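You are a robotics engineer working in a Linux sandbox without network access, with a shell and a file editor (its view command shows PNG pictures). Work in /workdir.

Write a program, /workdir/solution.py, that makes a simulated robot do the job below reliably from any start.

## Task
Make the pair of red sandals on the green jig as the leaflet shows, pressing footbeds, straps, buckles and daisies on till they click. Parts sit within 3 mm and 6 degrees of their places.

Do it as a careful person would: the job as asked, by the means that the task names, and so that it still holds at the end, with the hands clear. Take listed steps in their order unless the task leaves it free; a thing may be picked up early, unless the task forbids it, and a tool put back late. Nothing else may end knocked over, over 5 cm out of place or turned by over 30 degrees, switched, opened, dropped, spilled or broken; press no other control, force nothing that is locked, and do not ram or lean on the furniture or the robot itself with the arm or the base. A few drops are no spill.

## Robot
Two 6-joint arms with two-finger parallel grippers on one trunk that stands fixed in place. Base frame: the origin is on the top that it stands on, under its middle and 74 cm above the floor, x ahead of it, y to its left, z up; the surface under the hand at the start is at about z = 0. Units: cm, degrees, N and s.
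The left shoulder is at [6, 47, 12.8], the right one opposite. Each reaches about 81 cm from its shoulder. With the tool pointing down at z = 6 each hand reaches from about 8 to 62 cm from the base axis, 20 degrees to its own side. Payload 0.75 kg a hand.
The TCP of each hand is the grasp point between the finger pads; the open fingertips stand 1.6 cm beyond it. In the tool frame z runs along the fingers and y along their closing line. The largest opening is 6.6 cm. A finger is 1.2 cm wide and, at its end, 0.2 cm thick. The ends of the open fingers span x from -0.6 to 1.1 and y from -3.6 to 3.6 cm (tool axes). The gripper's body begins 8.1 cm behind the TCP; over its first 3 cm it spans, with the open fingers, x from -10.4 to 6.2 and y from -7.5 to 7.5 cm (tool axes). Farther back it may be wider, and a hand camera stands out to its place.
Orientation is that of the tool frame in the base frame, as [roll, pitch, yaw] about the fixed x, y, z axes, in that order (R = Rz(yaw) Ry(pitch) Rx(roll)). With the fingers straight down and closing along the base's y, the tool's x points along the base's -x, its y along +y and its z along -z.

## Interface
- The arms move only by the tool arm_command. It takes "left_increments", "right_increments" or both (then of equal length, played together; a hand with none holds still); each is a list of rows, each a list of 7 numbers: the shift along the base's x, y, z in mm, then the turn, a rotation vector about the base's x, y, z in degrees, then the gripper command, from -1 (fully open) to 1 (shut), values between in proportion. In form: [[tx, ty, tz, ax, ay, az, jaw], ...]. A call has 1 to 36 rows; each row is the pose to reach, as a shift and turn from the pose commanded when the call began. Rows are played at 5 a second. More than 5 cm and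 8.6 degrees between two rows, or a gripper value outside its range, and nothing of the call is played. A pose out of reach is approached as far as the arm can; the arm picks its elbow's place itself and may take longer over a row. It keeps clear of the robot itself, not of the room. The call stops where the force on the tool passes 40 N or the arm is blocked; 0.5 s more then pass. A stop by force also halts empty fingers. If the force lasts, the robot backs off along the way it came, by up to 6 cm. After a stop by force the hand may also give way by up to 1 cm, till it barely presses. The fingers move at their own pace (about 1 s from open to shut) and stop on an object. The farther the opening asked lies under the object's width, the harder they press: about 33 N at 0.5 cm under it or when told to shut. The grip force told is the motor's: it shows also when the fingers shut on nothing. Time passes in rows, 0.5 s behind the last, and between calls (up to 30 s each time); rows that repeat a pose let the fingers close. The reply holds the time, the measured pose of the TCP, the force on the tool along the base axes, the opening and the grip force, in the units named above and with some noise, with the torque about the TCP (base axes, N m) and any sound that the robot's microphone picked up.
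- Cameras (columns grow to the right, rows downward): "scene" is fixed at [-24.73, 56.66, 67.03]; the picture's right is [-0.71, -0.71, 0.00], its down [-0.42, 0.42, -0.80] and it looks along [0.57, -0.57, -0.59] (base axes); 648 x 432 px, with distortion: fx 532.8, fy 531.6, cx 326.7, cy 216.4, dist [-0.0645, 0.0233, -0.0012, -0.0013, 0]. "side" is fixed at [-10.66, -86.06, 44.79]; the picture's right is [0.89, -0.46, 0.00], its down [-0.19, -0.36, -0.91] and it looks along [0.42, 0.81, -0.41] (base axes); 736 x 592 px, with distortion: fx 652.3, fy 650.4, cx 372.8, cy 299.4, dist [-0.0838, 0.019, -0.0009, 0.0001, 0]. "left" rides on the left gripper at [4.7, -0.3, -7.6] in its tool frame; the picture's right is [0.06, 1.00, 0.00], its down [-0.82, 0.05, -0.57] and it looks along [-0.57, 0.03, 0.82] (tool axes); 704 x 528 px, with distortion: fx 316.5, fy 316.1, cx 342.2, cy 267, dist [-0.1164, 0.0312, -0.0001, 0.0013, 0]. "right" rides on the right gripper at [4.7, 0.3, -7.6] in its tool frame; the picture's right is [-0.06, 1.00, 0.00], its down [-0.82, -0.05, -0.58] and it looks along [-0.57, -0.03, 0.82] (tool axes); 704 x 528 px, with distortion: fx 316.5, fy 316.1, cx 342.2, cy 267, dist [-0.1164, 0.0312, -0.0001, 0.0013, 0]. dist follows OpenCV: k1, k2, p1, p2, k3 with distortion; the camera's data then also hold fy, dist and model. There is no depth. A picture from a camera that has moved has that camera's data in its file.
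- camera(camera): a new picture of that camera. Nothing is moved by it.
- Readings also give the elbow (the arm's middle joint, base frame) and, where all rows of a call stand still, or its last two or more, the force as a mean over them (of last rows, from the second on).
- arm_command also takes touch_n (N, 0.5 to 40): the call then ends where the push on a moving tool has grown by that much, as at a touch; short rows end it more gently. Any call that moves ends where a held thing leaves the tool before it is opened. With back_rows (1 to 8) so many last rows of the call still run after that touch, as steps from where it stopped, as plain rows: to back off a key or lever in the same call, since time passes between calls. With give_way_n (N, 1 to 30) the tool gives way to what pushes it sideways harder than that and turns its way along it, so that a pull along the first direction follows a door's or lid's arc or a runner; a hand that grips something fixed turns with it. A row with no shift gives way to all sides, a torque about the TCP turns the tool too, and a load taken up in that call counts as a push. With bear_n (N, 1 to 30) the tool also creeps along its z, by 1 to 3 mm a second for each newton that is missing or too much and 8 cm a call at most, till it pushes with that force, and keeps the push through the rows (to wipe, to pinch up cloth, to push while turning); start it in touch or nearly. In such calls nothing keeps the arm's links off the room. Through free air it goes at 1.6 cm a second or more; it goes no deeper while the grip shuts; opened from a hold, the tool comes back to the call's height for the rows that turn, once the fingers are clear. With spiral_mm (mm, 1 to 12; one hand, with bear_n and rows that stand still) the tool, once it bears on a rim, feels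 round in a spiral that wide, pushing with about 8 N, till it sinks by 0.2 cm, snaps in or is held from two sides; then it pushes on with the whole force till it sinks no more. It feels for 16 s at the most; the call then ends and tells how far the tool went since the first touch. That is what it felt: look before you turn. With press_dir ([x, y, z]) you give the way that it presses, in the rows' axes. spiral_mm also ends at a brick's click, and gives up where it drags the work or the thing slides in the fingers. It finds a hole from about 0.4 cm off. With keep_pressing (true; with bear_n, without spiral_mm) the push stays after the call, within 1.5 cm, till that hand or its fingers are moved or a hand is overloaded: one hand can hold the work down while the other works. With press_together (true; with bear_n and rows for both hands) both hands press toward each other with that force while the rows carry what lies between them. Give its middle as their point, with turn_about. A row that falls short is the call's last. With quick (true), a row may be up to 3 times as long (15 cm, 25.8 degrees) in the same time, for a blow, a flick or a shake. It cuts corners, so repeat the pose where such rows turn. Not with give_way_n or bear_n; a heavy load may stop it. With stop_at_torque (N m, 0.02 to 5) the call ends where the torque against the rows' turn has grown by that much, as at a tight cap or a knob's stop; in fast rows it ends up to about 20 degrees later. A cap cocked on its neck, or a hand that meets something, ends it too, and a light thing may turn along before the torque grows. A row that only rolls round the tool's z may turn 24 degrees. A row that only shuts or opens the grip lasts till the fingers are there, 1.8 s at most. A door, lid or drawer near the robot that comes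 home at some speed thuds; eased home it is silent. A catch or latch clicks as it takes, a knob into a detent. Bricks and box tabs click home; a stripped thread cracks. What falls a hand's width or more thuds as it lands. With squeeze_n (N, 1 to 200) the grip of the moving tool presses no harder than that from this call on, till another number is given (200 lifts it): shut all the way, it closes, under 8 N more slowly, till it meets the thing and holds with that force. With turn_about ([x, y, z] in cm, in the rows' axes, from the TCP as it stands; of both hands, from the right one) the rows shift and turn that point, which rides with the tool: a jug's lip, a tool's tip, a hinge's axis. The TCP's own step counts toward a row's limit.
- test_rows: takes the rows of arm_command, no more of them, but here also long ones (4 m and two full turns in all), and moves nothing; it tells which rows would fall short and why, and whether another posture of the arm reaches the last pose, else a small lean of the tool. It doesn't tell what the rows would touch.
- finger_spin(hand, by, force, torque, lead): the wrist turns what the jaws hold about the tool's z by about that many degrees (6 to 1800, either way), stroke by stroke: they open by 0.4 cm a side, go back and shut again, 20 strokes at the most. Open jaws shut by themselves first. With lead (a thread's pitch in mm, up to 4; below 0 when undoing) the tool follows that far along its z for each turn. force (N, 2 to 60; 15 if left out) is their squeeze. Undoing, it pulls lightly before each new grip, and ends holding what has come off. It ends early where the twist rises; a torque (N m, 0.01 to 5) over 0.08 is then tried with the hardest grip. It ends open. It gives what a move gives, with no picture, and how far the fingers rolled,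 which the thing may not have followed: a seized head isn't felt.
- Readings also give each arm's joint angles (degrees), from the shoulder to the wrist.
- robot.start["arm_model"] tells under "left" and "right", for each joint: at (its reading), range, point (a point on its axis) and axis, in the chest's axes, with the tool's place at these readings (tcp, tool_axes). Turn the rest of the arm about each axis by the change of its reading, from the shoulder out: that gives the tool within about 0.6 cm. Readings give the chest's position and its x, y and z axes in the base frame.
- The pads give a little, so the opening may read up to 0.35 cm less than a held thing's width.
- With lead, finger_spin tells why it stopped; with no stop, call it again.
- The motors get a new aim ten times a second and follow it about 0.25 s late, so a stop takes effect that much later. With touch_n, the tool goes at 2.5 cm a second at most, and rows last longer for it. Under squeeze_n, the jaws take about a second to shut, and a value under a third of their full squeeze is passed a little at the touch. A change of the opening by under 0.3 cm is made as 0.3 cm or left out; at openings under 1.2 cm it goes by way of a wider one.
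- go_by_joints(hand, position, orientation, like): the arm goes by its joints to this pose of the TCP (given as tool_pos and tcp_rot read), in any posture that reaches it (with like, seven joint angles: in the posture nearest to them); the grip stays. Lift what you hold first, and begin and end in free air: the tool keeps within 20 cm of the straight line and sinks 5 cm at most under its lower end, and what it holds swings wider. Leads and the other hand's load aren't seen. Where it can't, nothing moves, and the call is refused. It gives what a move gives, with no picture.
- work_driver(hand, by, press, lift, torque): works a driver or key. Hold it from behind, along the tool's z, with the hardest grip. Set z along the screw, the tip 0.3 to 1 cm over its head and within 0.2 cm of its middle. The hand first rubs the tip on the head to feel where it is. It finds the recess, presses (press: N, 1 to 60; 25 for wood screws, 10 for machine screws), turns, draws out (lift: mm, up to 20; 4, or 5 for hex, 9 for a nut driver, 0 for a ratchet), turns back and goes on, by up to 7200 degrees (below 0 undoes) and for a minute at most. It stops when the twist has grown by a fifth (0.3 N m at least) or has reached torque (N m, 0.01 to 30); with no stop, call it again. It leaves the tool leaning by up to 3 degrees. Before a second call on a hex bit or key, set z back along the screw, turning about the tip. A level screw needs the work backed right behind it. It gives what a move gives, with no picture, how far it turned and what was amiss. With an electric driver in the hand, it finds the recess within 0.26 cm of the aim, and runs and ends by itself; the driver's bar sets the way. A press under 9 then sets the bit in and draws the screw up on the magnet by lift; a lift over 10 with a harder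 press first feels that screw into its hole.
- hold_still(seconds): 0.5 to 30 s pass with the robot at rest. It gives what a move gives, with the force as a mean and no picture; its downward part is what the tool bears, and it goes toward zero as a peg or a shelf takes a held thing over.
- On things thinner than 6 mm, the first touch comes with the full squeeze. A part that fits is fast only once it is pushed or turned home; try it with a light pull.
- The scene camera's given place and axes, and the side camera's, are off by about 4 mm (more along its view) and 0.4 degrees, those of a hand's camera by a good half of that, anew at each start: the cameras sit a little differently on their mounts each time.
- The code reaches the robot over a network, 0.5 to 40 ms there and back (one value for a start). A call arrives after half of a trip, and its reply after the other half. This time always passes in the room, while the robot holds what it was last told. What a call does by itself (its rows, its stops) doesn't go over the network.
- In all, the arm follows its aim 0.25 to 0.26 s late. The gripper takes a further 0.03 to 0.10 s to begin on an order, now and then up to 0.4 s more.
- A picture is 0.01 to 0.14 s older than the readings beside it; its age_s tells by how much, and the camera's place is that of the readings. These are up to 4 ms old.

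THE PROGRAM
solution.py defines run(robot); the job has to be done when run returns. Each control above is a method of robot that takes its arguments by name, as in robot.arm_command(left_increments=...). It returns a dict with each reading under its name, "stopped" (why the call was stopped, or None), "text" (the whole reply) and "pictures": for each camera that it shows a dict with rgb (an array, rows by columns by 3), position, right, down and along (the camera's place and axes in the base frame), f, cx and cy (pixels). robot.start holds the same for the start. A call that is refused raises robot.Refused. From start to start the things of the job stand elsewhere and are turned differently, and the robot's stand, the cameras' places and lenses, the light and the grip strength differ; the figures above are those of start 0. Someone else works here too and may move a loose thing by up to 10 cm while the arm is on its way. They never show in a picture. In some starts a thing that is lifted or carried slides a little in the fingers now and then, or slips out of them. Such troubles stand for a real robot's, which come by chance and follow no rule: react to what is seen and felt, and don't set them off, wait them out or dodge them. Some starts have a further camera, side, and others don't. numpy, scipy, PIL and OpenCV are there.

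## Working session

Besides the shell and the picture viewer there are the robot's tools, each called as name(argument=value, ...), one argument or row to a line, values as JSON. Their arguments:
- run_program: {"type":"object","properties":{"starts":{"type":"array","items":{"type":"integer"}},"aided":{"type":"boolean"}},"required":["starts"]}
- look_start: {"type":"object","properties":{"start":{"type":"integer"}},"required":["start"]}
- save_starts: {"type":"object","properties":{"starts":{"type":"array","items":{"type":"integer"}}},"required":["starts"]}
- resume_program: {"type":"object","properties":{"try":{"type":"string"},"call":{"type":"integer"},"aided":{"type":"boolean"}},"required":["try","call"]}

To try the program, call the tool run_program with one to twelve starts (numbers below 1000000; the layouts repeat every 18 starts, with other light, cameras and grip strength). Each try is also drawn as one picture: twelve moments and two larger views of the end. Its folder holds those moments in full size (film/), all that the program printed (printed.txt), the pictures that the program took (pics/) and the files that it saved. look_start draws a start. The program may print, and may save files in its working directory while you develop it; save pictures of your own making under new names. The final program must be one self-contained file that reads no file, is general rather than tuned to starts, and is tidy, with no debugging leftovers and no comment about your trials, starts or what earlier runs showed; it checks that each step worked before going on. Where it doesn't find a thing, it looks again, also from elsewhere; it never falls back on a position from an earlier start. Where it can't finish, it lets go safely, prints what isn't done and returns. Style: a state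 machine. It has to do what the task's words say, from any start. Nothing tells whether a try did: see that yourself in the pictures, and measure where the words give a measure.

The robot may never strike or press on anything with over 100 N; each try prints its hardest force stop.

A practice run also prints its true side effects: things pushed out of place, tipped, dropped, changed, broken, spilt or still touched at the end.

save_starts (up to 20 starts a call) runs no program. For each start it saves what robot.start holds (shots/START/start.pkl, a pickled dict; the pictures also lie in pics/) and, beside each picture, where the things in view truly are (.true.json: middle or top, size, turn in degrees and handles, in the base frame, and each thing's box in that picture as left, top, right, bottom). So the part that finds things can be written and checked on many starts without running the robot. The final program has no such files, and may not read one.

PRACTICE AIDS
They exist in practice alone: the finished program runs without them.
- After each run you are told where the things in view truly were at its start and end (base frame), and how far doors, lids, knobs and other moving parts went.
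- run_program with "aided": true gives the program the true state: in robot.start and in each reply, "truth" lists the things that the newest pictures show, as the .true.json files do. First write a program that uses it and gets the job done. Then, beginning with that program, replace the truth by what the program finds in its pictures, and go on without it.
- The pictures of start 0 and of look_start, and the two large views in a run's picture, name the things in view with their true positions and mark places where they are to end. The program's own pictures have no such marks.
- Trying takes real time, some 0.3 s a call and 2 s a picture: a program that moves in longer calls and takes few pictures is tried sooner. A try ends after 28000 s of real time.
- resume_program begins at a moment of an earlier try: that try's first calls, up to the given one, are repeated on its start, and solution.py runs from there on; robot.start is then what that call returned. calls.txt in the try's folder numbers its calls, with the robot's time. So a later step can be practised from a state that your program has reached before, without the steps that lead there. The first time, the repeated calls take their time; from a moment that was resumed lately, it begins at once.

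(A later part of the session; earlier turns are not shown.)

View /workdir/tmp/a.png

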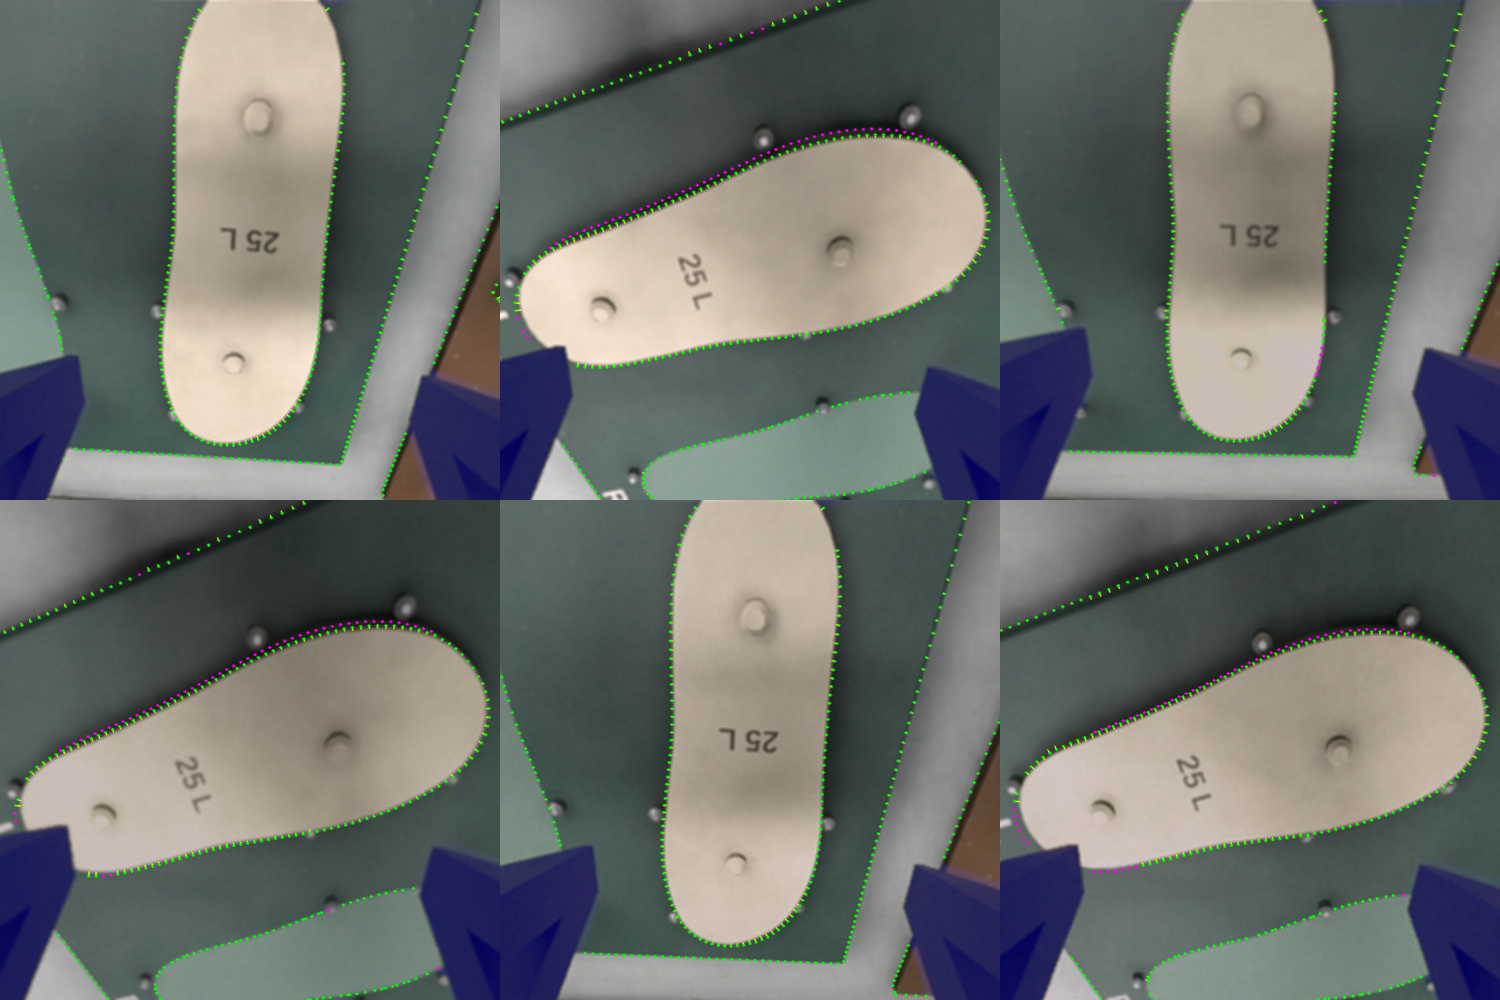

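```bash
cd /workdir && ls && wc -l src/* && cat src/k_job.py
```

```text
build.py
dev
go.py
lg.sh
pics
runs
shots
solution.py
src
src_v1
start0
tmp
tools.py
  104 src/a_geometry.py
  213 src/b_shapes.py
  255 src/c_vision.py
  143 src/d_kinematics.py
   63 src/e_room.py
  195 src/f_hand.py
   97 src/g_search.py
  125 src/h_parts.py
  190 src/i_bench.py
  116 src/j_plan.py
  414 src/k_job.py
 1915 total
# ---------------------------------------------------------------- the job

# Where a hand looks for things: x, y to its own side, distance, heading to its own side, pitch.
SURVEY = [(32, 0, 30, -55, 0), (32, 3, 28, 0, -10), (22, 6, 25, -100, 0), (28, 20, 30, -130, 0),
          (14, 26, 30, -110, -10), (8, 26, 30, -60, -15), (24, 32, 26, -80, -10), (24, 40, 30, 0, -20),
          (38, 38, 30, 35, -15), (42, 36, 26, -60, -5), (44, 22, 30, -10, -5), (28, 22, 25, 20, -5)]
# Where a part is tried that doesn't go on, in the tool's axes.
NUDGES = [(0, 0), (0, 0), (.18, 0), (-.18, 0), (.09, .16), (-.09, -.16), (-.09, .16), (.09, -.16)]
PRESSES = (4, 7, 10, 13, 16, 19, 22, 25)
MOST_FORCE = 32
PATIENCE = 12  # setbacks with one part


class Setback(Exception):
    """A step didn't work; the job goes on from the state that is named."""

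    def __init__(self, why, state):
        super().__init__(why)
        self.state = state


class Job:
    """The state machine: each state is a method that returns the next one."""

    def __init__(self, robot):
        self.robot = robot
        self.hands = [Hand(robot, name) for name in ('left', 'right')]
        self.bench = Bench(self.hands)
        self.hand = None  # the working arm; the other one is parked
        self.part = self.step = None
        self.views = []  # close-ups of the part as it lies
        self.last_place = None  # where it was last known to be
        self.in_hand = None  # its pose in the tool's axes while it is held
        self.as_taken = None  # the same when it was taken, or when it had last shifted
        self.setbacks = self.tries = 0
        self.state = self.survey

    def run(self):
        while self.state:
            try:
                self.state = self.state()
            except Exception as trouble:  # whatever it is, the hands must end safe
                print(f'{self.part.name if self.part else "survey"}: {trouble}')
                self.setbacks += 1
                self.state = self.give_up if self.setbacks > PATIENCE else getattr(trouble, 'state', self.recover)
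        missing = [part.name for part in self.bench.parts if part.on_jig is None]
        print('Not done: ' + ', '.join(missing) if missing else 'Both sandals are made.')

    # ---- moving and looking

    def travel(self, goals):
        """Takes the working hand to the first of these poses that it can reach."""
        points, levels = gripper_points(round(self.hand.grip or self.hand.opening, 1))
        if self.in_hand is not None:
            load = apply(self.in_hand, self.part.shape.dots(.5)[0])
            points, levels = np.vstack([points, load]), np.r_[levels, np.zeros(len(load), int)]
        room = self.bench.room(None if self.in_hand is None else self.part)
        self.hand.lag = np.zeros(6)
        for goal, tight in [(goal, False) for goal in goals[:60]] + [(goal, True) for goal in goals[:60:6]]:
            path = self.hand.route(goal, room, points, levels, tight)
            if path is not None:
                return self.hand.follow(path)
        raise Blocked('no free way')

    def park(self):
        self.travel([pose(down(), (31, 45 * self.hand.side, 20))])

    def take_turn(self, hand):
        if self.hand not in (hand, None):
            self.park()
        self.hand = hand

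    def nearest_hand(self, point):
        return min(self.hands, key=lambda hand: np.linalg.norm(hand.shoulder[:3, 3] - point))

    def look(self):
        """A picture of the working hand, which also improves the calibration."""
        view = self.hand.view()
        view.hide_fingers(FINGER, self.hand.opening)
        self.follow_load(view)
        self.bench.learn_from(view)
        self.follow_load(view)
        return view

    def follow_load(self, view):
        if self.in_hand is not None:
            self.part.pose = view.tool @ self.in_hand

    def look_round(self, point, distance, headings, pitch):
        """Pictures of a point, from headings counted from the arm's own direction to it."""
        self.take_turn(self.nearest_hand(point))
        self.hand.grip = FULL_OPENING
        ahead = np.degrees(np.arctan2(*(point - self.hand.shoulder[:3, 3])[1::-1]))
        views = []
        for heading in headings:
            self.travel(self.hand.viewpoints(point, distance, ahead + heading, pitch))
            views.append(self.look())
        return views

    def sweep(self, hand, take_picture):
        """Pictures of the hand's half of the table; each sweep looks from other sides."""
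        self.take_turn(hand)
        hand.grip, views = FULL_OPENING, []
        for x, y, distance, heading, pitch in SURVEY:
            self.travel(hand.viewpoints(np.array([x, y * hand.side, 1]), distance,
                                        heading * hand.side + 25 * (self.setbacks % 3) * (-1) ** self.setbacks, pitch))
            views.append(take_picture())
        return views

    def measure_load(self):
        """Looks how the part sits in the fingers, where it may have slid or swung."""
        if abs(self.hand.opening - self.step.grasp.width) > (1.2 if self.part.kind.soft else .33):
            raise Setback('it is not properly between the fingers', self.recover)
        view, part = self.look(), self.part
        shape = part.shape.squashed(min(1, self.hand.opening / self.step.grasp.width)) if part.kind.soft else part.shape
        part.pose = view.tool @ self.as_taken
        seen = self.bench.find_in_hand(part, shape, view)
        if seen is None:
            raise Setback('it is not seen in the fingers', self.recover)
        part.pose, self.in_hand = seen, invert(view.tool) @ seen
        distance, angle = apart(invert(self.in_hand), invert(self.as_taken))
        if distance > .3 or angle > 6:
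            self.as_taken = self.in_hand
        return view

    def load_has_shifted(self):
        distance, angle = apart(invert(self.in_hand), self.step.grasp.tool)
        return distance > .6 or angle > 7

    def choose_step(self, planner):
        """Takes the planner's best step that keeps the robot clear of itself."""
        for _ in range(40):
            step = planner.first_step()
            if step is None:
                break
            self.take_turn(step.hand)
            barred = [self.in_hand is None and not self.can_reach(self.part.pose, step.grasp),
                      not self.can_reach(step.goal, step.grasp)]
            if not any(barred):
                self.step = step
                return True
            planner.rule_out(barred)
        return False

    def can_reach(self, place, grasp):
        tool = place @ grasp.tool
        path = self.hand.detour(grasp.backed_off(tool, STAND_OFF), (1, 1))[::-6][::-1]
        return self.hand.can_follow(np.vstack([path, self.hand.linkage.joints(tool)]))

    def planner(self, under_way=None):
        return Planner(self.part, self.bench.seat_of(self.part), self.hands, self.bench.room(self.part), under_way)

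    def release(self):
        self.part.pose, self.in_hand = self.hand.tool @ self.in_hand, None
        self.hand.set_grip(self.step.grasp.gap)
        self.hand.slide(self.step.grasp.backed_off(self.hand.tool, STAND_OFF), .7)

    def holds_fast(self):
        """If the part in the grip lies in its place, pulls lightly and looks whether the sandal comes along."""
        hand, part, start = self.hand, self.part, self.hand.tool
        sandal = self.bench.sandal(part.side)
        if not sandal or apart(self.bench.seat_of(part), part.pose)[0] > .6:
            return False
        hand.slide(shift(z=.6) @ start, .2)
        view = self.look()
        others = [body for body in self.bench.bodies if body not in sandal]
        stays, comes = [fit_edges([Body(below.shape, lift @ below.pose) for below in sandal], [view], others, start,
                                  spread(.06, .5), (5, 3, 2)).share for lift in (np.eye(4), hand.tool @ invert(start))]
        if comes > stays:
            hand.slide(start, .2)
        return comes > stays

    def press_until_snap(self, contact, too_high):
        """Presses harder and harder; gives up where the tool stays too high or sinks too far."""
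        hand = self.hand
        for force in PRESSES:
            hand.push(contact, force)
            height = hand.tool[2, 3] - contact[2, 3]
            if hand.snapped or hand.force[2] > MOST_FORCE or height < -.7 or (height > too_high and force > 12):
                break

    # ---- states

    def survey(self):
        """Calibrates both arms on the jig and the boards, and finds the parts."""
        self.bench = Bench(self.hands)
        for hand in self.hands:
            hand.recover_aim()
        self.hand = self.hand or self.hands[1]
        views = {hand: self.sweep(hand, hand.view) for hand in self.hands}
        for hand in self.hands:
            hand.learn_camera(views[hand])
            if not self.bench.find_landmarks(hand, views[hand]):
                raise Setback('the jig or a board is not found', self.survey)
        for reaches in ((10, 6, 3), (4, 2)):
            self.bench.recalibrate(sum(views.values(), []), reaches)
        for part in self.bench.parts:
            self.bench.find(part, views[self.hands[part.side < 0]], self.bench.half(part.side))
        return self.choose

    def choose(self):
        """The next part in the leaflet's order."""
        self.part = next((part for part in self.bench.parts if part.on_jig is None), None)
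        self.setbacks = 0
        if self.part is None:
            return self.finish
        return self.search if self.part.pose is None else self.examine

    def examine(self):
        """Measures from close by how the part lies."""
        self.last_place = self.part.middle
        self.views = self.look_round(self.last_place, 14 + self.part.shape.radius, (55, -55), 12)
        if not self.bench.find(self.part, self.views, self.last_place[:2, None] + (-4, 4)):
            raise Setback('it is not where it was', self.search_near)
        return self.plan

    def search_near(self):
        views = self.look_round(self.last_place * (1, 1, 0), 30, (-100, -30, 30, 100), -5)
        found = self.bench.find(self.part, views, self.last_place[:2, None] + (-14, 14))
        return self.examine if found else self.search

    def search(self):
        for side in (self.part.side, -self.part.side):
            if self.bench.find(self.part, self.sweep(self.hands[side < 0], self.look), self.bench.half(side, 6)):
                return self.examine
        self.setbacks += 2
        raise Setback('it is not found', self.search)

    def plan(self):
        if not self.choose_step(self.planner()):
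            raise Setback('no way to take it', self.examine)
        return self.approach

    def approach(self):
        """Goes to stand before the part, and checks that it is still there."""
        grasp, part = self.step.grasp, self.part
        self.hand.grip = grasp.gap
        self.travel([grasp.backed_off(part.pose @ grasp.tool, STAND_OFF)])
        view, planned = self.look(), part.pose
        check = self.bench.refine(part, [view], (10, 6, 3, 2), (.12, 2))
        distance, angle = apart(planned, part.pose)
        part.pose = planned
        if check.count > 20 and (check.share < .35 or distance > .5 or angle > 10):
            raise Setback('it has been moved', self.examine)
        self.bench.measure(part, self.views + [view, view])
        return self.pick

    def pick(self):
        hand, grasp, part = self.hand, self.step.grasp, self.part
        part.failed_grasps.append(grasp)
        goal = part.pose @ grasp.tool
        hand.slide(grasp.backed_off(goal, 2))
        hand.settle(grasp.backed_off(goal, 2), .08)
        hand.slide(goal, .4)
        if hand.miss(goal) > .45:
            hand.slide(grasp.backed_off(goal, STAND_OFF), .7)
            raise Setback('the fingers do not get round it', self.examine)
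        hand.settle(goal, .12, 1)
        self.in_hand = self.as_taken = invert(hand.tool) @ part.pose
        hand.set_grip(0, 7, squeeze_n=10 if part.kind.soft else 200)
        if self.holds_fast():
            self.release()
            self.bench.accept(part, self.views)
            return self.choose
        hand.slide(shift(z=STAND_OFF) @ hand.tool, .8)
        self.measure_load()
        part.failed_grasps.pop()
        self.tries = 0
        return self.carry

    def carry(self):
        """Brings the part above its goal; a part that has shifted in the fingers may need another goal."""
        if self.load_has_shifted() or self.tries >= len(NUDGES):
            self.step.grasp = replace(self.step.grasp, tool=invert(self.in_hand))
            planner = self.planner(self.step)
            if self.tries:
                planner.bar_seats()
            if not self.choose_step(planner):
                raise Setback('no place for it as it is held', self.recover)
            self.tries = 0
        self.travel([shift(z=STAND_OFF) @ self.step.goal @ invert(self.in_hand)])
        view = self.measure_load()
        if self.load_has_shifted():
            raise Setback('it has shifted in the fingers', self.carry)
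        if self.step.seats and self.part.kind is not OUTSOLE:
            self.bench.fit_sandal(self.part.side, [view], .06)
        return self.seat if self.step.seats else self.set_down

    def set_down(self):
        goal = self.step.goal @ invert(self.in_hand)
        self.hand.slide(shift(z=.8) @ goal)
        self.hand.settle(shift(z=.8) @ goal, .1)
        self.hand.slide(shift(z=-.05) @ goal, .25)
        self.release()
        return self.examine

    def seat(self):
        """Lines the part up just above its seat, lowers it and presses it on."""
        hand, part = self.hand, self.part
        hover = shift(z=part.kind.lead_in + .45)
        hand.slide(hover @ self.bench.seat_of(part) @ invert(self.in_hand), .7)
        view = self.measure_load()
        if part.kind is not OUTSOLE:
            self.bench.fit_sandal(part.side, [view], .06)
        contact = self.bench.seat_of(part) @ invert(self.in_hand)
        contact[:2, 3] += contact[:2, :2] @ NUDGES[self.tries]
        hand.slide(hover @ contact, .3)
        hand.settle(hover @ contact)
        hand.snapped = False
        if part.kind.soft:
            hand.slide(contact, .2)
            hand.push(contact, 2)
            is_home = hand.tool[2, 3] - contact[2, 3] < .4
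        else:
            hand.slide(shift(z=.2) @ contact, .2)
            self.press_until_snap(contact, .6 * part.kind.lead_in)
            is_home = hand.snapped
        if is_home:
            self.release()
            if part.kind is OUTSOLE or hand.snapped:
                return self.inspect
            if part.kind is FOOTBED:
                return self.press
            raise Setback('it has popped off again', self.examine)
        self.tries += 1
        hand.slide(shift(z=STAND_OFF) @ hand.tool, .5)
        self.measure_load()
        return self.carry

    def press(self):
        """The footbed is too soft to be pressed on by its sides, so the shut fingertips press its top."""
        hand, part = self.hand, self.part
        self.bench.refine(part, [self.look()], (10, 6, 3, 2), (.2, 3))
        distance, angle = apart(self.bench.seat_of(part), part.pose)
        if distance > .5 or angle > 4:
            raise Setback('it does not lie on its pegs', self.examine)
        hand.set_grip(0, 6, squeeze_n=200)
        rotation = hand.tool[:3, :3]
        for y in (-.8, *np.array(PEGS)[:, 1]):
            contact = pose(rotation, apply(self.bench.seat_of(part), np.array([[0, y, 1.8]]))[0]) @ shift(-PAD_MIDDLE, 0, -TIP)
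            hand.slide(shift(z=1.5) @ contact)
            hand.slide(shift(z=.2) @ contact, .25)
            self.press_until_snap(contact, 1.2)
            hand.slide(shift(z=1.5) @ contact)
            if hand.snapped:
                break
        hand.slide(shift(z=STAND_OFF) @ contact)
        if not hand.snapped:
            raise Setback('it has not clicked', self.examine)
        return self.inspect

    def inspect(self):
        """Checks that the part sits in its place, and measures the sandal anew."""
        part = self.part
        seat = part.pose = self.bench.seat_of(part)
        views = self.look_round(part.middle, 12 + part.shape.radius, (55, -55), 10)
        fit = self.bench.refine(part, views)
        distance, angle = apart(seat, part.pose)
        if fit.share < .4 or distance > (.26 if part.kind is OUTSOLE else .5) or angle > 25 / part.shape.radius:
            raise Setback('it does not sit in its place', self.examine)
        self.bench.accept(part, views)
        return self.choose

    def recover(self):
        """After a stop: gets clear, and lays down whatever is still held."""
        hand = self.hand
        hand.slide(shift(z=3) @ hand.tool, .7)
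        hand.recover_aim()
        if self.part is None:
            return self.survey
        if self.in_hand is not None and hand.opening > .12:
            self.part.pose = hand.tool @ self.in_hand
            return self.lay_down
        if self.in_hand is not None:
            self.part.pose, self.in_hand = hand.tool @ self.in_hand, None
            self.last_place, self.part.pose = self.part.middle, None
            return self.search_near
        return self.search if self.part.pose is None else self.examine

    def lay_down(self):
        """Lowers a badly held part onto a free spot until it touches, and lets go."""
        hand, part = self.hand, self.part
        spots = sorted(free_spots(part, self.bench.room(part), [hand]),
                       key=lambda spot: np.linalg.norm(spot - part.middle))
        goals = []
        for spot in spots:
            for tool in hand.upright_poses():
                corners = apply(tool @ self.in_hand, part.shape.corners)
                under = np.r_[corners[:, :2].mean(0), min(corners[:, 2].min(), tool[2, 3] - TIP - .1)]
                goals.append(shift(*spot - under + (0, 0, 3)) @ tool)
        self.travel(goals)
        hand.slide(shift(z=-2.9) @ hand.tool, .25)
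        self.release()
        return self.examine

    def finish(self):
        self.park()

    def give_up(self):
        """Lets go safely and gets clear; each step is tried whatever became of the one before."""
            self.hand.recover_aim()
            if self.in_hand is not None:
                self.lay_down()
            self.hand.set_grip(FULL_OPENING)
            self.hand.slide(shift(z=STAND_OFF) @ self.hand.tool)
        self.in_hand = None
            self.park()


def run(robot):
    Job(robot).run()
```

```bash
cd /workdir && cat src/i_bench.py src/h_parts.py
```

```text
# ---------------------------------------------------------------- the bench

WORK_AREA = ((-4, 60), (-56, 56))
GOOD_FIT = .5
UPSIDE_DOWN_DOUBT = .12
UNSEEN_HEIGHT = 7
IN_HAND = spread((.1, .15, .3), (2, 5, 2))  # how far a part may shift in the grip: level, between the pads, down


class Bench:
    """What is known about the things on the table."""

    def __init__(self, hands):
        self.hands, self.calibration = hands, Calibration()
        self.jig = Body(make_jig(), None)
        self.boards = {1: Body(make_board(), None), -1: Body(make_board().mirrored(), None)}
        self.parts = [Part(kind, side) for kind in KINDS for side in (1, -1)]

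    @property
    def landmarks(self):
        return [body for body in (self.jig, *self.boards.values()) if body.pose is not None]

    @property
    def bodies(self):
        return self.landmarks + [part for part in self.parts if part.pose is not None]

    def leaflet(self):
        """The middle of the leaflet's lower edge, just behind the boards."""
        places = np.array([board.pose[:2, 3] for board in self.boards.values()])
        return places[:, 0].mean() + LEAFLET_GAP, places[:, 1].mean()

    def half(self, side, overlap=-8):
        """The area on one side of the table's middle, reaching over it by the overlap."""
        return WORK_AREA[0], sorted((self.leaflet()[1] - overlap * side, WORK_AREA[1][side > 0]))

    def room(self, without=None):
        if len(self.landmarks) < 3:
            return Room([], [hand.shoulder[:3, 3] for hand in self.hands], (44, 0), UNSEEN_HEIGHT)
        return Room([body for body in self.bodies if body is not without],
                    [hand.shoulder[:3, 3] for hand in self.hands], self.leaflet())

    def calibrate(self):
        self.calibration.solve()
        for part in self.parts:
            if part.on_jig is not None:
                part.pose = self.jig.pose @ part.on_jig

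    def sandal(self, side):
        return [part for part in self.parts if part.side == side and part.on_jig is not None]

    def seat_of(self, part):
        """Where a part belongs; of the turns that look the same, the one nearest to how it is now."""
        below, fold = self.sandal(part.side), 360 / part.kind.folds
        if not below:
            return self.jig.pose @ shift(*FOOTPRINT * (part.side, 1, 1)) @ shift(z=.08)
        seat = below[0].pose @ part.seat
        return seat @ pose(turn(2, fold * round(yaw_of(invert(seat) @ part.pose) / fold)))

    def accept(self, part, views):
        """The part is on; the views show where that has left the sandal."""
        part.pose = self.seat_of(part)
        part.on_jig = invert(self.jig.pose) @ part.pose
        self.fit_sandal(part.side, views, .3)

    def fit_sandal(self, side, views, doubt):
        """Slides and turns a sandal on the jig to where the views show it."""
        sandal = self.sandal(side)
        fit = fit_edges(sandal, views, self.bodies, sandal[0].pose, spread((doubt, doubt, .002), (.01, .01, 8 * doubt)),
                        (8, 5, 3, 2))
        for part in sandal:
            part.pose = fit.carry @ part.pose
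            part.on_jig = invert(self.jig.pose) @ part.pose
        return fit

    def sight(self, view, landmark, reaches, doubt):
        """Fits a landmark in one view, whose pose may be off by about doubt cm, for the calibration."""
        fit = fit_edges([landmark], [view], self.bodies, view.pose, spread(doubt, 2 * doubt), reaches, 6.)
        if fit.count > 12 and fit.share > .45:
            self.calibration.add(view, landmark, invert(view.pose) @ fit.carry @ landmark.pose, fit.information)
        return fit

    def learn_from(self, view):
        for landmark in self.landmarks:
            self.sight(view, landmark, (8, 4, 2), .3)
        self.calibrate()

    def spot(self, landmark, colour, yaws, views, area):
        """Finds a landmark in the first view that shows it well, however far that view's pose is off."""
        for view in views:
            trials = []
            for place in seeds(colour, landmark.shape.radius, [1.], [view], [], area, 1):
                for _, guess in guesses(landmark.shape, turn(2, yaws), place, [0], [view], [], 8):
                    fit = fit_edges([Body(landmark.shape, guess)], [view], [], view.pose, spread(1.5, 4),
                                    (28, 20, 12, 8, 5, 3), 6.)
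                    trials.append((fit.share * (fit.count > 100), fit.carry @ guess, fit.information))
            share, seen, information = max(trials, key=lambda trial: trial[0], default=(0, None, None))
            if share > (.7 if landmark is self.jig else .45):
                if landmark.pose is None:
                    landmark.pose = level_pose(*seen[:2, 3], 0, yaw_of(seen))
                self.calibration.add(view, landmark, invert(view.pose) @ seen, information)
                self.calibrate()
                return True
        return False

    def find_landmarks(self, hand, views):
        """Calibrates an arm on the jig and on its own board; False if one of them isn't found."""
        for landmark, colour, yaws, middle in ((self.jig, GREEN, np.arange(0, 360, 10), 0),
                                               (self.boards[hand.side], BROWN, np.arange(-120, -59, 6), 28)):
            centre = np.array([33, middle * hand.side, 1])
            ranked = sorted(views, key=lambda view: -view.shows(view.project(
                level_grid(np.arange(-12, 13), np.arange(-12, 13), 0) + centre)).sum()
                / np.linalg.norm(view.pose[:3, 3] - centre) ** .5)
            if not self.spot(landmark, colour, yaws, ranked[:4], centre[:2, None] + (-22, 22)):
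                return False
            for view in ranked[:6]:
                self.sight(view, landmark, (24, 16, 10, 6, 3), 1.)
                self.calibrate()
        return True

    def recalibrate(self, views, reaches):
        self.calibration.sightings.clear()
        for view, landmark in itertools.product(views, self.landmarks):
            self.sight(view, landmark, reaches, .3)
        self.calibrate()

    def refine(self, part, views, reaches=(6, 3, 2), doubt=(.3, 6)):
        """Fits a part's pose to the views; doubt says how far off it may be, in cm and degrees."""
        fit = fit_edges([part], views, self.bodies, shift(*part.middle), spread(*doubt), reaches,
                        min(4., 1.5 * part.shape.radius), .5)
        part.pose = fit.carry @ part.pose
        return fit

    def measure(self, part, views):
        """Like refine, but takes a part to lie flat unless the pictures speak against it."""
        free, leaning = self.refine(part, views), part.pose
        up = unit(part.pose[2, :3] * (abs(part.pose[2, :3]) == abs(part.pose[2, :3]).max()))
        if up @ part.pose[2, :3] > np.cos(np.radians(14)):
            middle = shift(*part.middle)
            part.pose = middle @ from_twist(np.r_[0, 0, 0, np.cross(part.pose[:3, :3] @ up, (0, 0, 1))]) @ invert(
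                middle) @ part.pose
            flat = self.refine(part, views, (8, 4, 3, 2), (.2, (.2, .2, 4)))
            if flat.share > free.share - .12:
                return flat
        part.pose = leaning
        return free

    def find_in_hand(self, part, shape, view):
        """Fits a held part, which may have slid down or swung between the pads; None if it isn't seen."""
        others = [body for body in self.bodies if body is not part]
        pads = view.tool @ shift(PAD_MIDDLE, 0, TIP - .4)
        level = unit(np.cross(pads[:3, 1], (0, 0, 1)))
        frame = pose(np.c_[level, pads[:3, 1], np.cross(level, pads[:3, 1])], pads[:3, 3])

        def fit(swing, slide, spreads):
            guess = frame @ pose(turn(1, swing), (0, 0, -slide)) @ invert(frame) @ part.pose
            result = fit_edges([Body(shape, guess)], [view], others, frame, spreads, (14, 9, 5, 3, 2),
                               min(4., 2 * shape.radius), .7)
            return result.share, result.carry @ guess

        share, seen = fit(0, 0, IN_HAND)
        if share < .68:
            best = max((fit(swing, slide, 2 * IN_HAND) for swing in (0, -12, 12, -25, 25, -40, 40, -55, 55)
                        for slide in (0, .5)), key=lambda trial: trial[0])
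            if best[0] > max(.6, share + .12):
                share, seen = best
        return seen if share > .3 else None

    def find(self, part, views, area):
        """Searches these views for a part, within the area; it has no pose afterwards if it isn't there."""
        expected, part.pose = [] if part.pose is None else [part.pose], None
        others, room, size = self.bodies, self.room(), part.shape.radius
        for colour in part.kind.colours:
            trials = []
            for place in seeds(colour, size, np.arange(.6, min(5, 3 * size), .7), views, others, area, 8, room):
                grounds = room.ground(raised(place + oblong(size / 2, size / 2, size / 3), 0)).round(1)
                floors = np.percentile(grounds, [0, 50, 100], method='nearest').clip(0, np.median(grounds) + .9)
                trials += guesses(part.shape, part.rotations(), place, np.unique(floors),
                                  best_views(views, np.r_[place, 2], 5), others, 6)
            fits = []
            for part.pose in expected + [guess for _, guess in sorted(trials, key=lambda trial: -trial[0])[:14]]:
                near = best_views(views, part.middle, 5)
                share = self.refine(part, near, (12, 8, 5, 3, 2), (.5, 12)).share
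                if share > GOOD_FIT:
                    doubt = .5 * ramp(filling(part, near, others), .6, 0) + UPSIDE_DOWN_DOUBT * (part.pose[2, 2] < -.7)
                    fits.append((share - doubt, part.pose))
            share, part.pose = max(fits, key=lambda fit: fit[0], default=(0, None))
            if share > GOOD_FIT:
                return self.measure(part, best_views(views, part.middle, 5))
        part.pose = None
        return None
# ---------------------------------------------------------------- parts

PAD_MIDDLE, TIP = .3, 1.6  # x and z of the fingertips' middle in the tool's axes
LEANS = np.arange(-172.5, 181, 7.5)
FROM_ABOVE, FROM_THE_EDGES = LEANS[abs(LEANS) <= 38], LEANS[abs(abs(LEANS) - 90) <= 30]


@dataclass
class Pinch:
    """A place where a left part can be taken, with the fingers leaning round the closing line."""
    point: tuple
    across: np.ndarray  # turns x into the closing line
    width: float
    depth: float  # of the fingertips beyond the point
    leans: np.ndarray
    cost: float = 0.
    funnel: float = 0.  # how much the way in and out bends towards the part's z


@dataclass
class Grasp:
    tool: np.ndarray  # in the part's axes
    way_out: np.ndarray  # in the tool's axes
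    width: float
    cost: float

    @property
    def gap(self):
        return min(round(self.width + 1.2, 1), FULL_OPENING)

    def backed_off(self, tool, distance):
        return tool @ shift(*distance * self.way_out)


@dataclass(eq=False)
class Kind:
    name: str
    shape: Shape
    colours: tuple  # what to look for
    seat: tuple  # its place on the left outsole
    lead_in: float  # how far above its seat it first meets the sandal
    leans: list  # turns about x and y in which it may be found
    pinches: list
    folds: int = 1  # how many turns about z look the same
    soft: bool = False  # it gives in the grip
    small: bool = False  # one picture doesn't tell its distance, so the camera should look straight down on it


def band_pinches(points):
    """Pinches of an arch's band from its edges, at points given by x, z and the slope of the band's normal."""
    return [Pinch((x, 0, z), turn(1, -slope), .4, .2, FROM_THE_EDGES, 14) for x, z, slope in points]


ACROSS, ALONG = turn(2, 0), turn(2, 90)
UPRIGHT, FLAT = [(0, 0)], [(0, 0), (90, 0), (-90, 0), (112, 0), (-112, 0)]
TUMBLED = [(0, 0), (90, 0), (-90, 0), (0, 90), (0, -90), (180, 0)]
OUTSOLE, FOOTBED, *_ = KINDS = [
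    Kind('outsole', make_outsole(), (CREAM,), (0, 0, 0), .8, UPRIGHT,
         [Pinch((-.11, -.7, .6), ACROSS, 5.6, .32, FROM_ABOVE),
          Pinch((-.07, -3, .6), ACROSS, 5.2, .32, FROM_ABOVE, 5)], soft=True),
    Kind('footbed', make_footbed(), (TAN,), (0, 0, 1), .6, UPRIGHT,
         [Pinch((-.1, -.6, .6), ACROSS, 5.46, .25, FROM_ABOVE),
          Pinch((-.08, -2.75, 1.1), ACROSS, 5.05, .6, FROM_ABOVE, 8)], soft=True),
    Kind('heel strap', make_heel_strap(), (RED,), (0, -6.15, 1.66), .9, TUMBLED,
         [Pinch((0, 1.4, 3.5), ACROSS, 5.2, .7, LEANS), Pinch((0, -2.03, 3.8), ALONG, .4, .6, LEANS, 6)]
         + [Pinch((x, 1.5, 3.8), ACROSS, .4, .5, LEANS, 7) for x in (-2.4, 2.4)]),
    Kind('instep strap', make_arch(2.535, 1.3, [2.62, 2.92, 3.24, 3.22, 2.95, 2.82, 2.75, 2.68, 2.58], 1.1, .21, 4.83),
         (RED,), (-.08, -.52, 1.7), .9, FLAT,
         [Pinch((0, 0, 1.7), ACROSS, 5.4, .45, LEANS, 0, .8), Pinch((STUD_X, 0, 4.2), ALONG, 2.2, .9, FROM_ABOVE, 3)]
         + band_pinches([(2.535, 1.1, 0), (-2.535, 1.1, 0), (2.2, 3.3, 25), (-2, 3.1, 143)])),
    Kind('toe strap', make_arch(3.02, 1.2, [3.06, 3.02, 2.69, 2.34, 2.14, 2.15, 2.32, 2.63, 2.96], .8, .25, 3.81),
         (RED,), (.04, 3.63, 1.7), .9, FLAT,
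         [Pinch((0, 0, 1.5), ACROSS, 6.4, .34, LEANS, 5, .8), Pinch((0, 0, 3.3), ALONG, 1.6, .9, FROM_ABOVE)]
         + band_pinches([(3.02, 1, 0), (-3.02, 1, 0), (1.7, 3.3, 78), (-1.6, 3, 116)])),
    Kind('buckle', make_buckle(), (RED, STEEL), (-.08 + STUD_X, -.52, 6.55), .5,
         [(0, 0), (30, 0), (0, 30), (22, 22), (22, -22), (90, 0), (0, 90), (180, 0)],
         [Pinch((0, 0, .4), ALONG, 1.9, .15, LEANS), Pinch((0, 0, .4), ACROSS, 2.4, .15, LEANS, .5)],
         folds=2, small=True),
    Kind('daisy', make_daisy(), (YELLOW, WHITE), (.04 + STUD_X, 3.63, 5.53), .5,
         [(0, 0), (35, 0), (60, 0), (90, 0), (180, 0)],
         [Pinch((0, 0, .38), turn(2, yaw), 1.9, .13, LEANS) for yaw in (22.5, 67.5, 112.5, 157.5)],
         folds=8, small=True),
]


class Part(Body):
    def __init__(self, kind, side):
        super().__init__(kind.shape if side > 0 else kind.shape.mirrored(), None)
        self.kind, self.side = kind, side
        self.name = ('left ' if side > 0 else 'right ') + kind.name
        self.seat = shift(*np.multiply(kind.seat, (side, 1, 1)))
        self.on_jig = None  # its pose on the jig, once it is seated
        self.failed_grasps = []

    def rotations(self):
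        """The ways it may lie, for a search."""
        leans = np.array([turn(0, x) @ turn(1, y) for x, y in self.kind.leans])
        return (turn(2, np.arange(0, 360, 12))[:, None] @ leans).reshape(-1, 3, 3)

    def clearance(self, grasp):
        """How far the open fingers stay from the part on their way in."""
        dots = apply(invert(np.array([grasp.backed_off(grasp.tool, way) for way in (0, .6, 1.2, 1.8, 2.4)])),
                     self.shape.dots(.2)[0])
        x, y, z = dots[..., 0], abs(dots[..., 1]) - grasp.gap / 2, dots[..., 2]
        depths, *limits = np.transpose(FINGER)
        x0, x1, y0, y1 = [np.interp(z, depths, limit) for limit in limits]
        return np.max([x0 - x, x - x1, y0 - y, y - y1, z - TIP], 0).min()

    def grasps(self):
        """The ways to take it; tight ones and those like a failed one cost more."""
        out, mirror = [], np.diag([self.side, 1, 1])
        for pinch, flip in itertools.product(self.kind.pinches, (-90, 90)):
            for lean in pinch.leans:
                depth = pinch.depth - .25 * abs(np.sin(np.radians(2 * lean))) * (pinch.depth < .35)
                tool = (pose(mirror @ pinch.across @ mirror @ down(flip, lean), mirror @ pinch.point)
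                        @ shift(-PAD_MIDDLE, 0, depth - TIP))
                grasp = Grasp(tool, unit(pinch.funnel * tool[2, :3] - (0, 0, 1)), pinch.width, pinch.cost)
                for failed in self.failed_grasps:
                    distance, angle = apart(tool @ shift(z=TIP), failed.tool @ shift(z=TIP))
                    grasp.cost += 4 * (distance < 1) * ramp(angle, 30, 0)
                clearance = self.clearance(grasp) if pinch.width < 1 else 1
                grasp.cost += 10 * ramp(clearance, .5, .25)
                if clearance > .25:
                    out.append(grasp)
        return out
```

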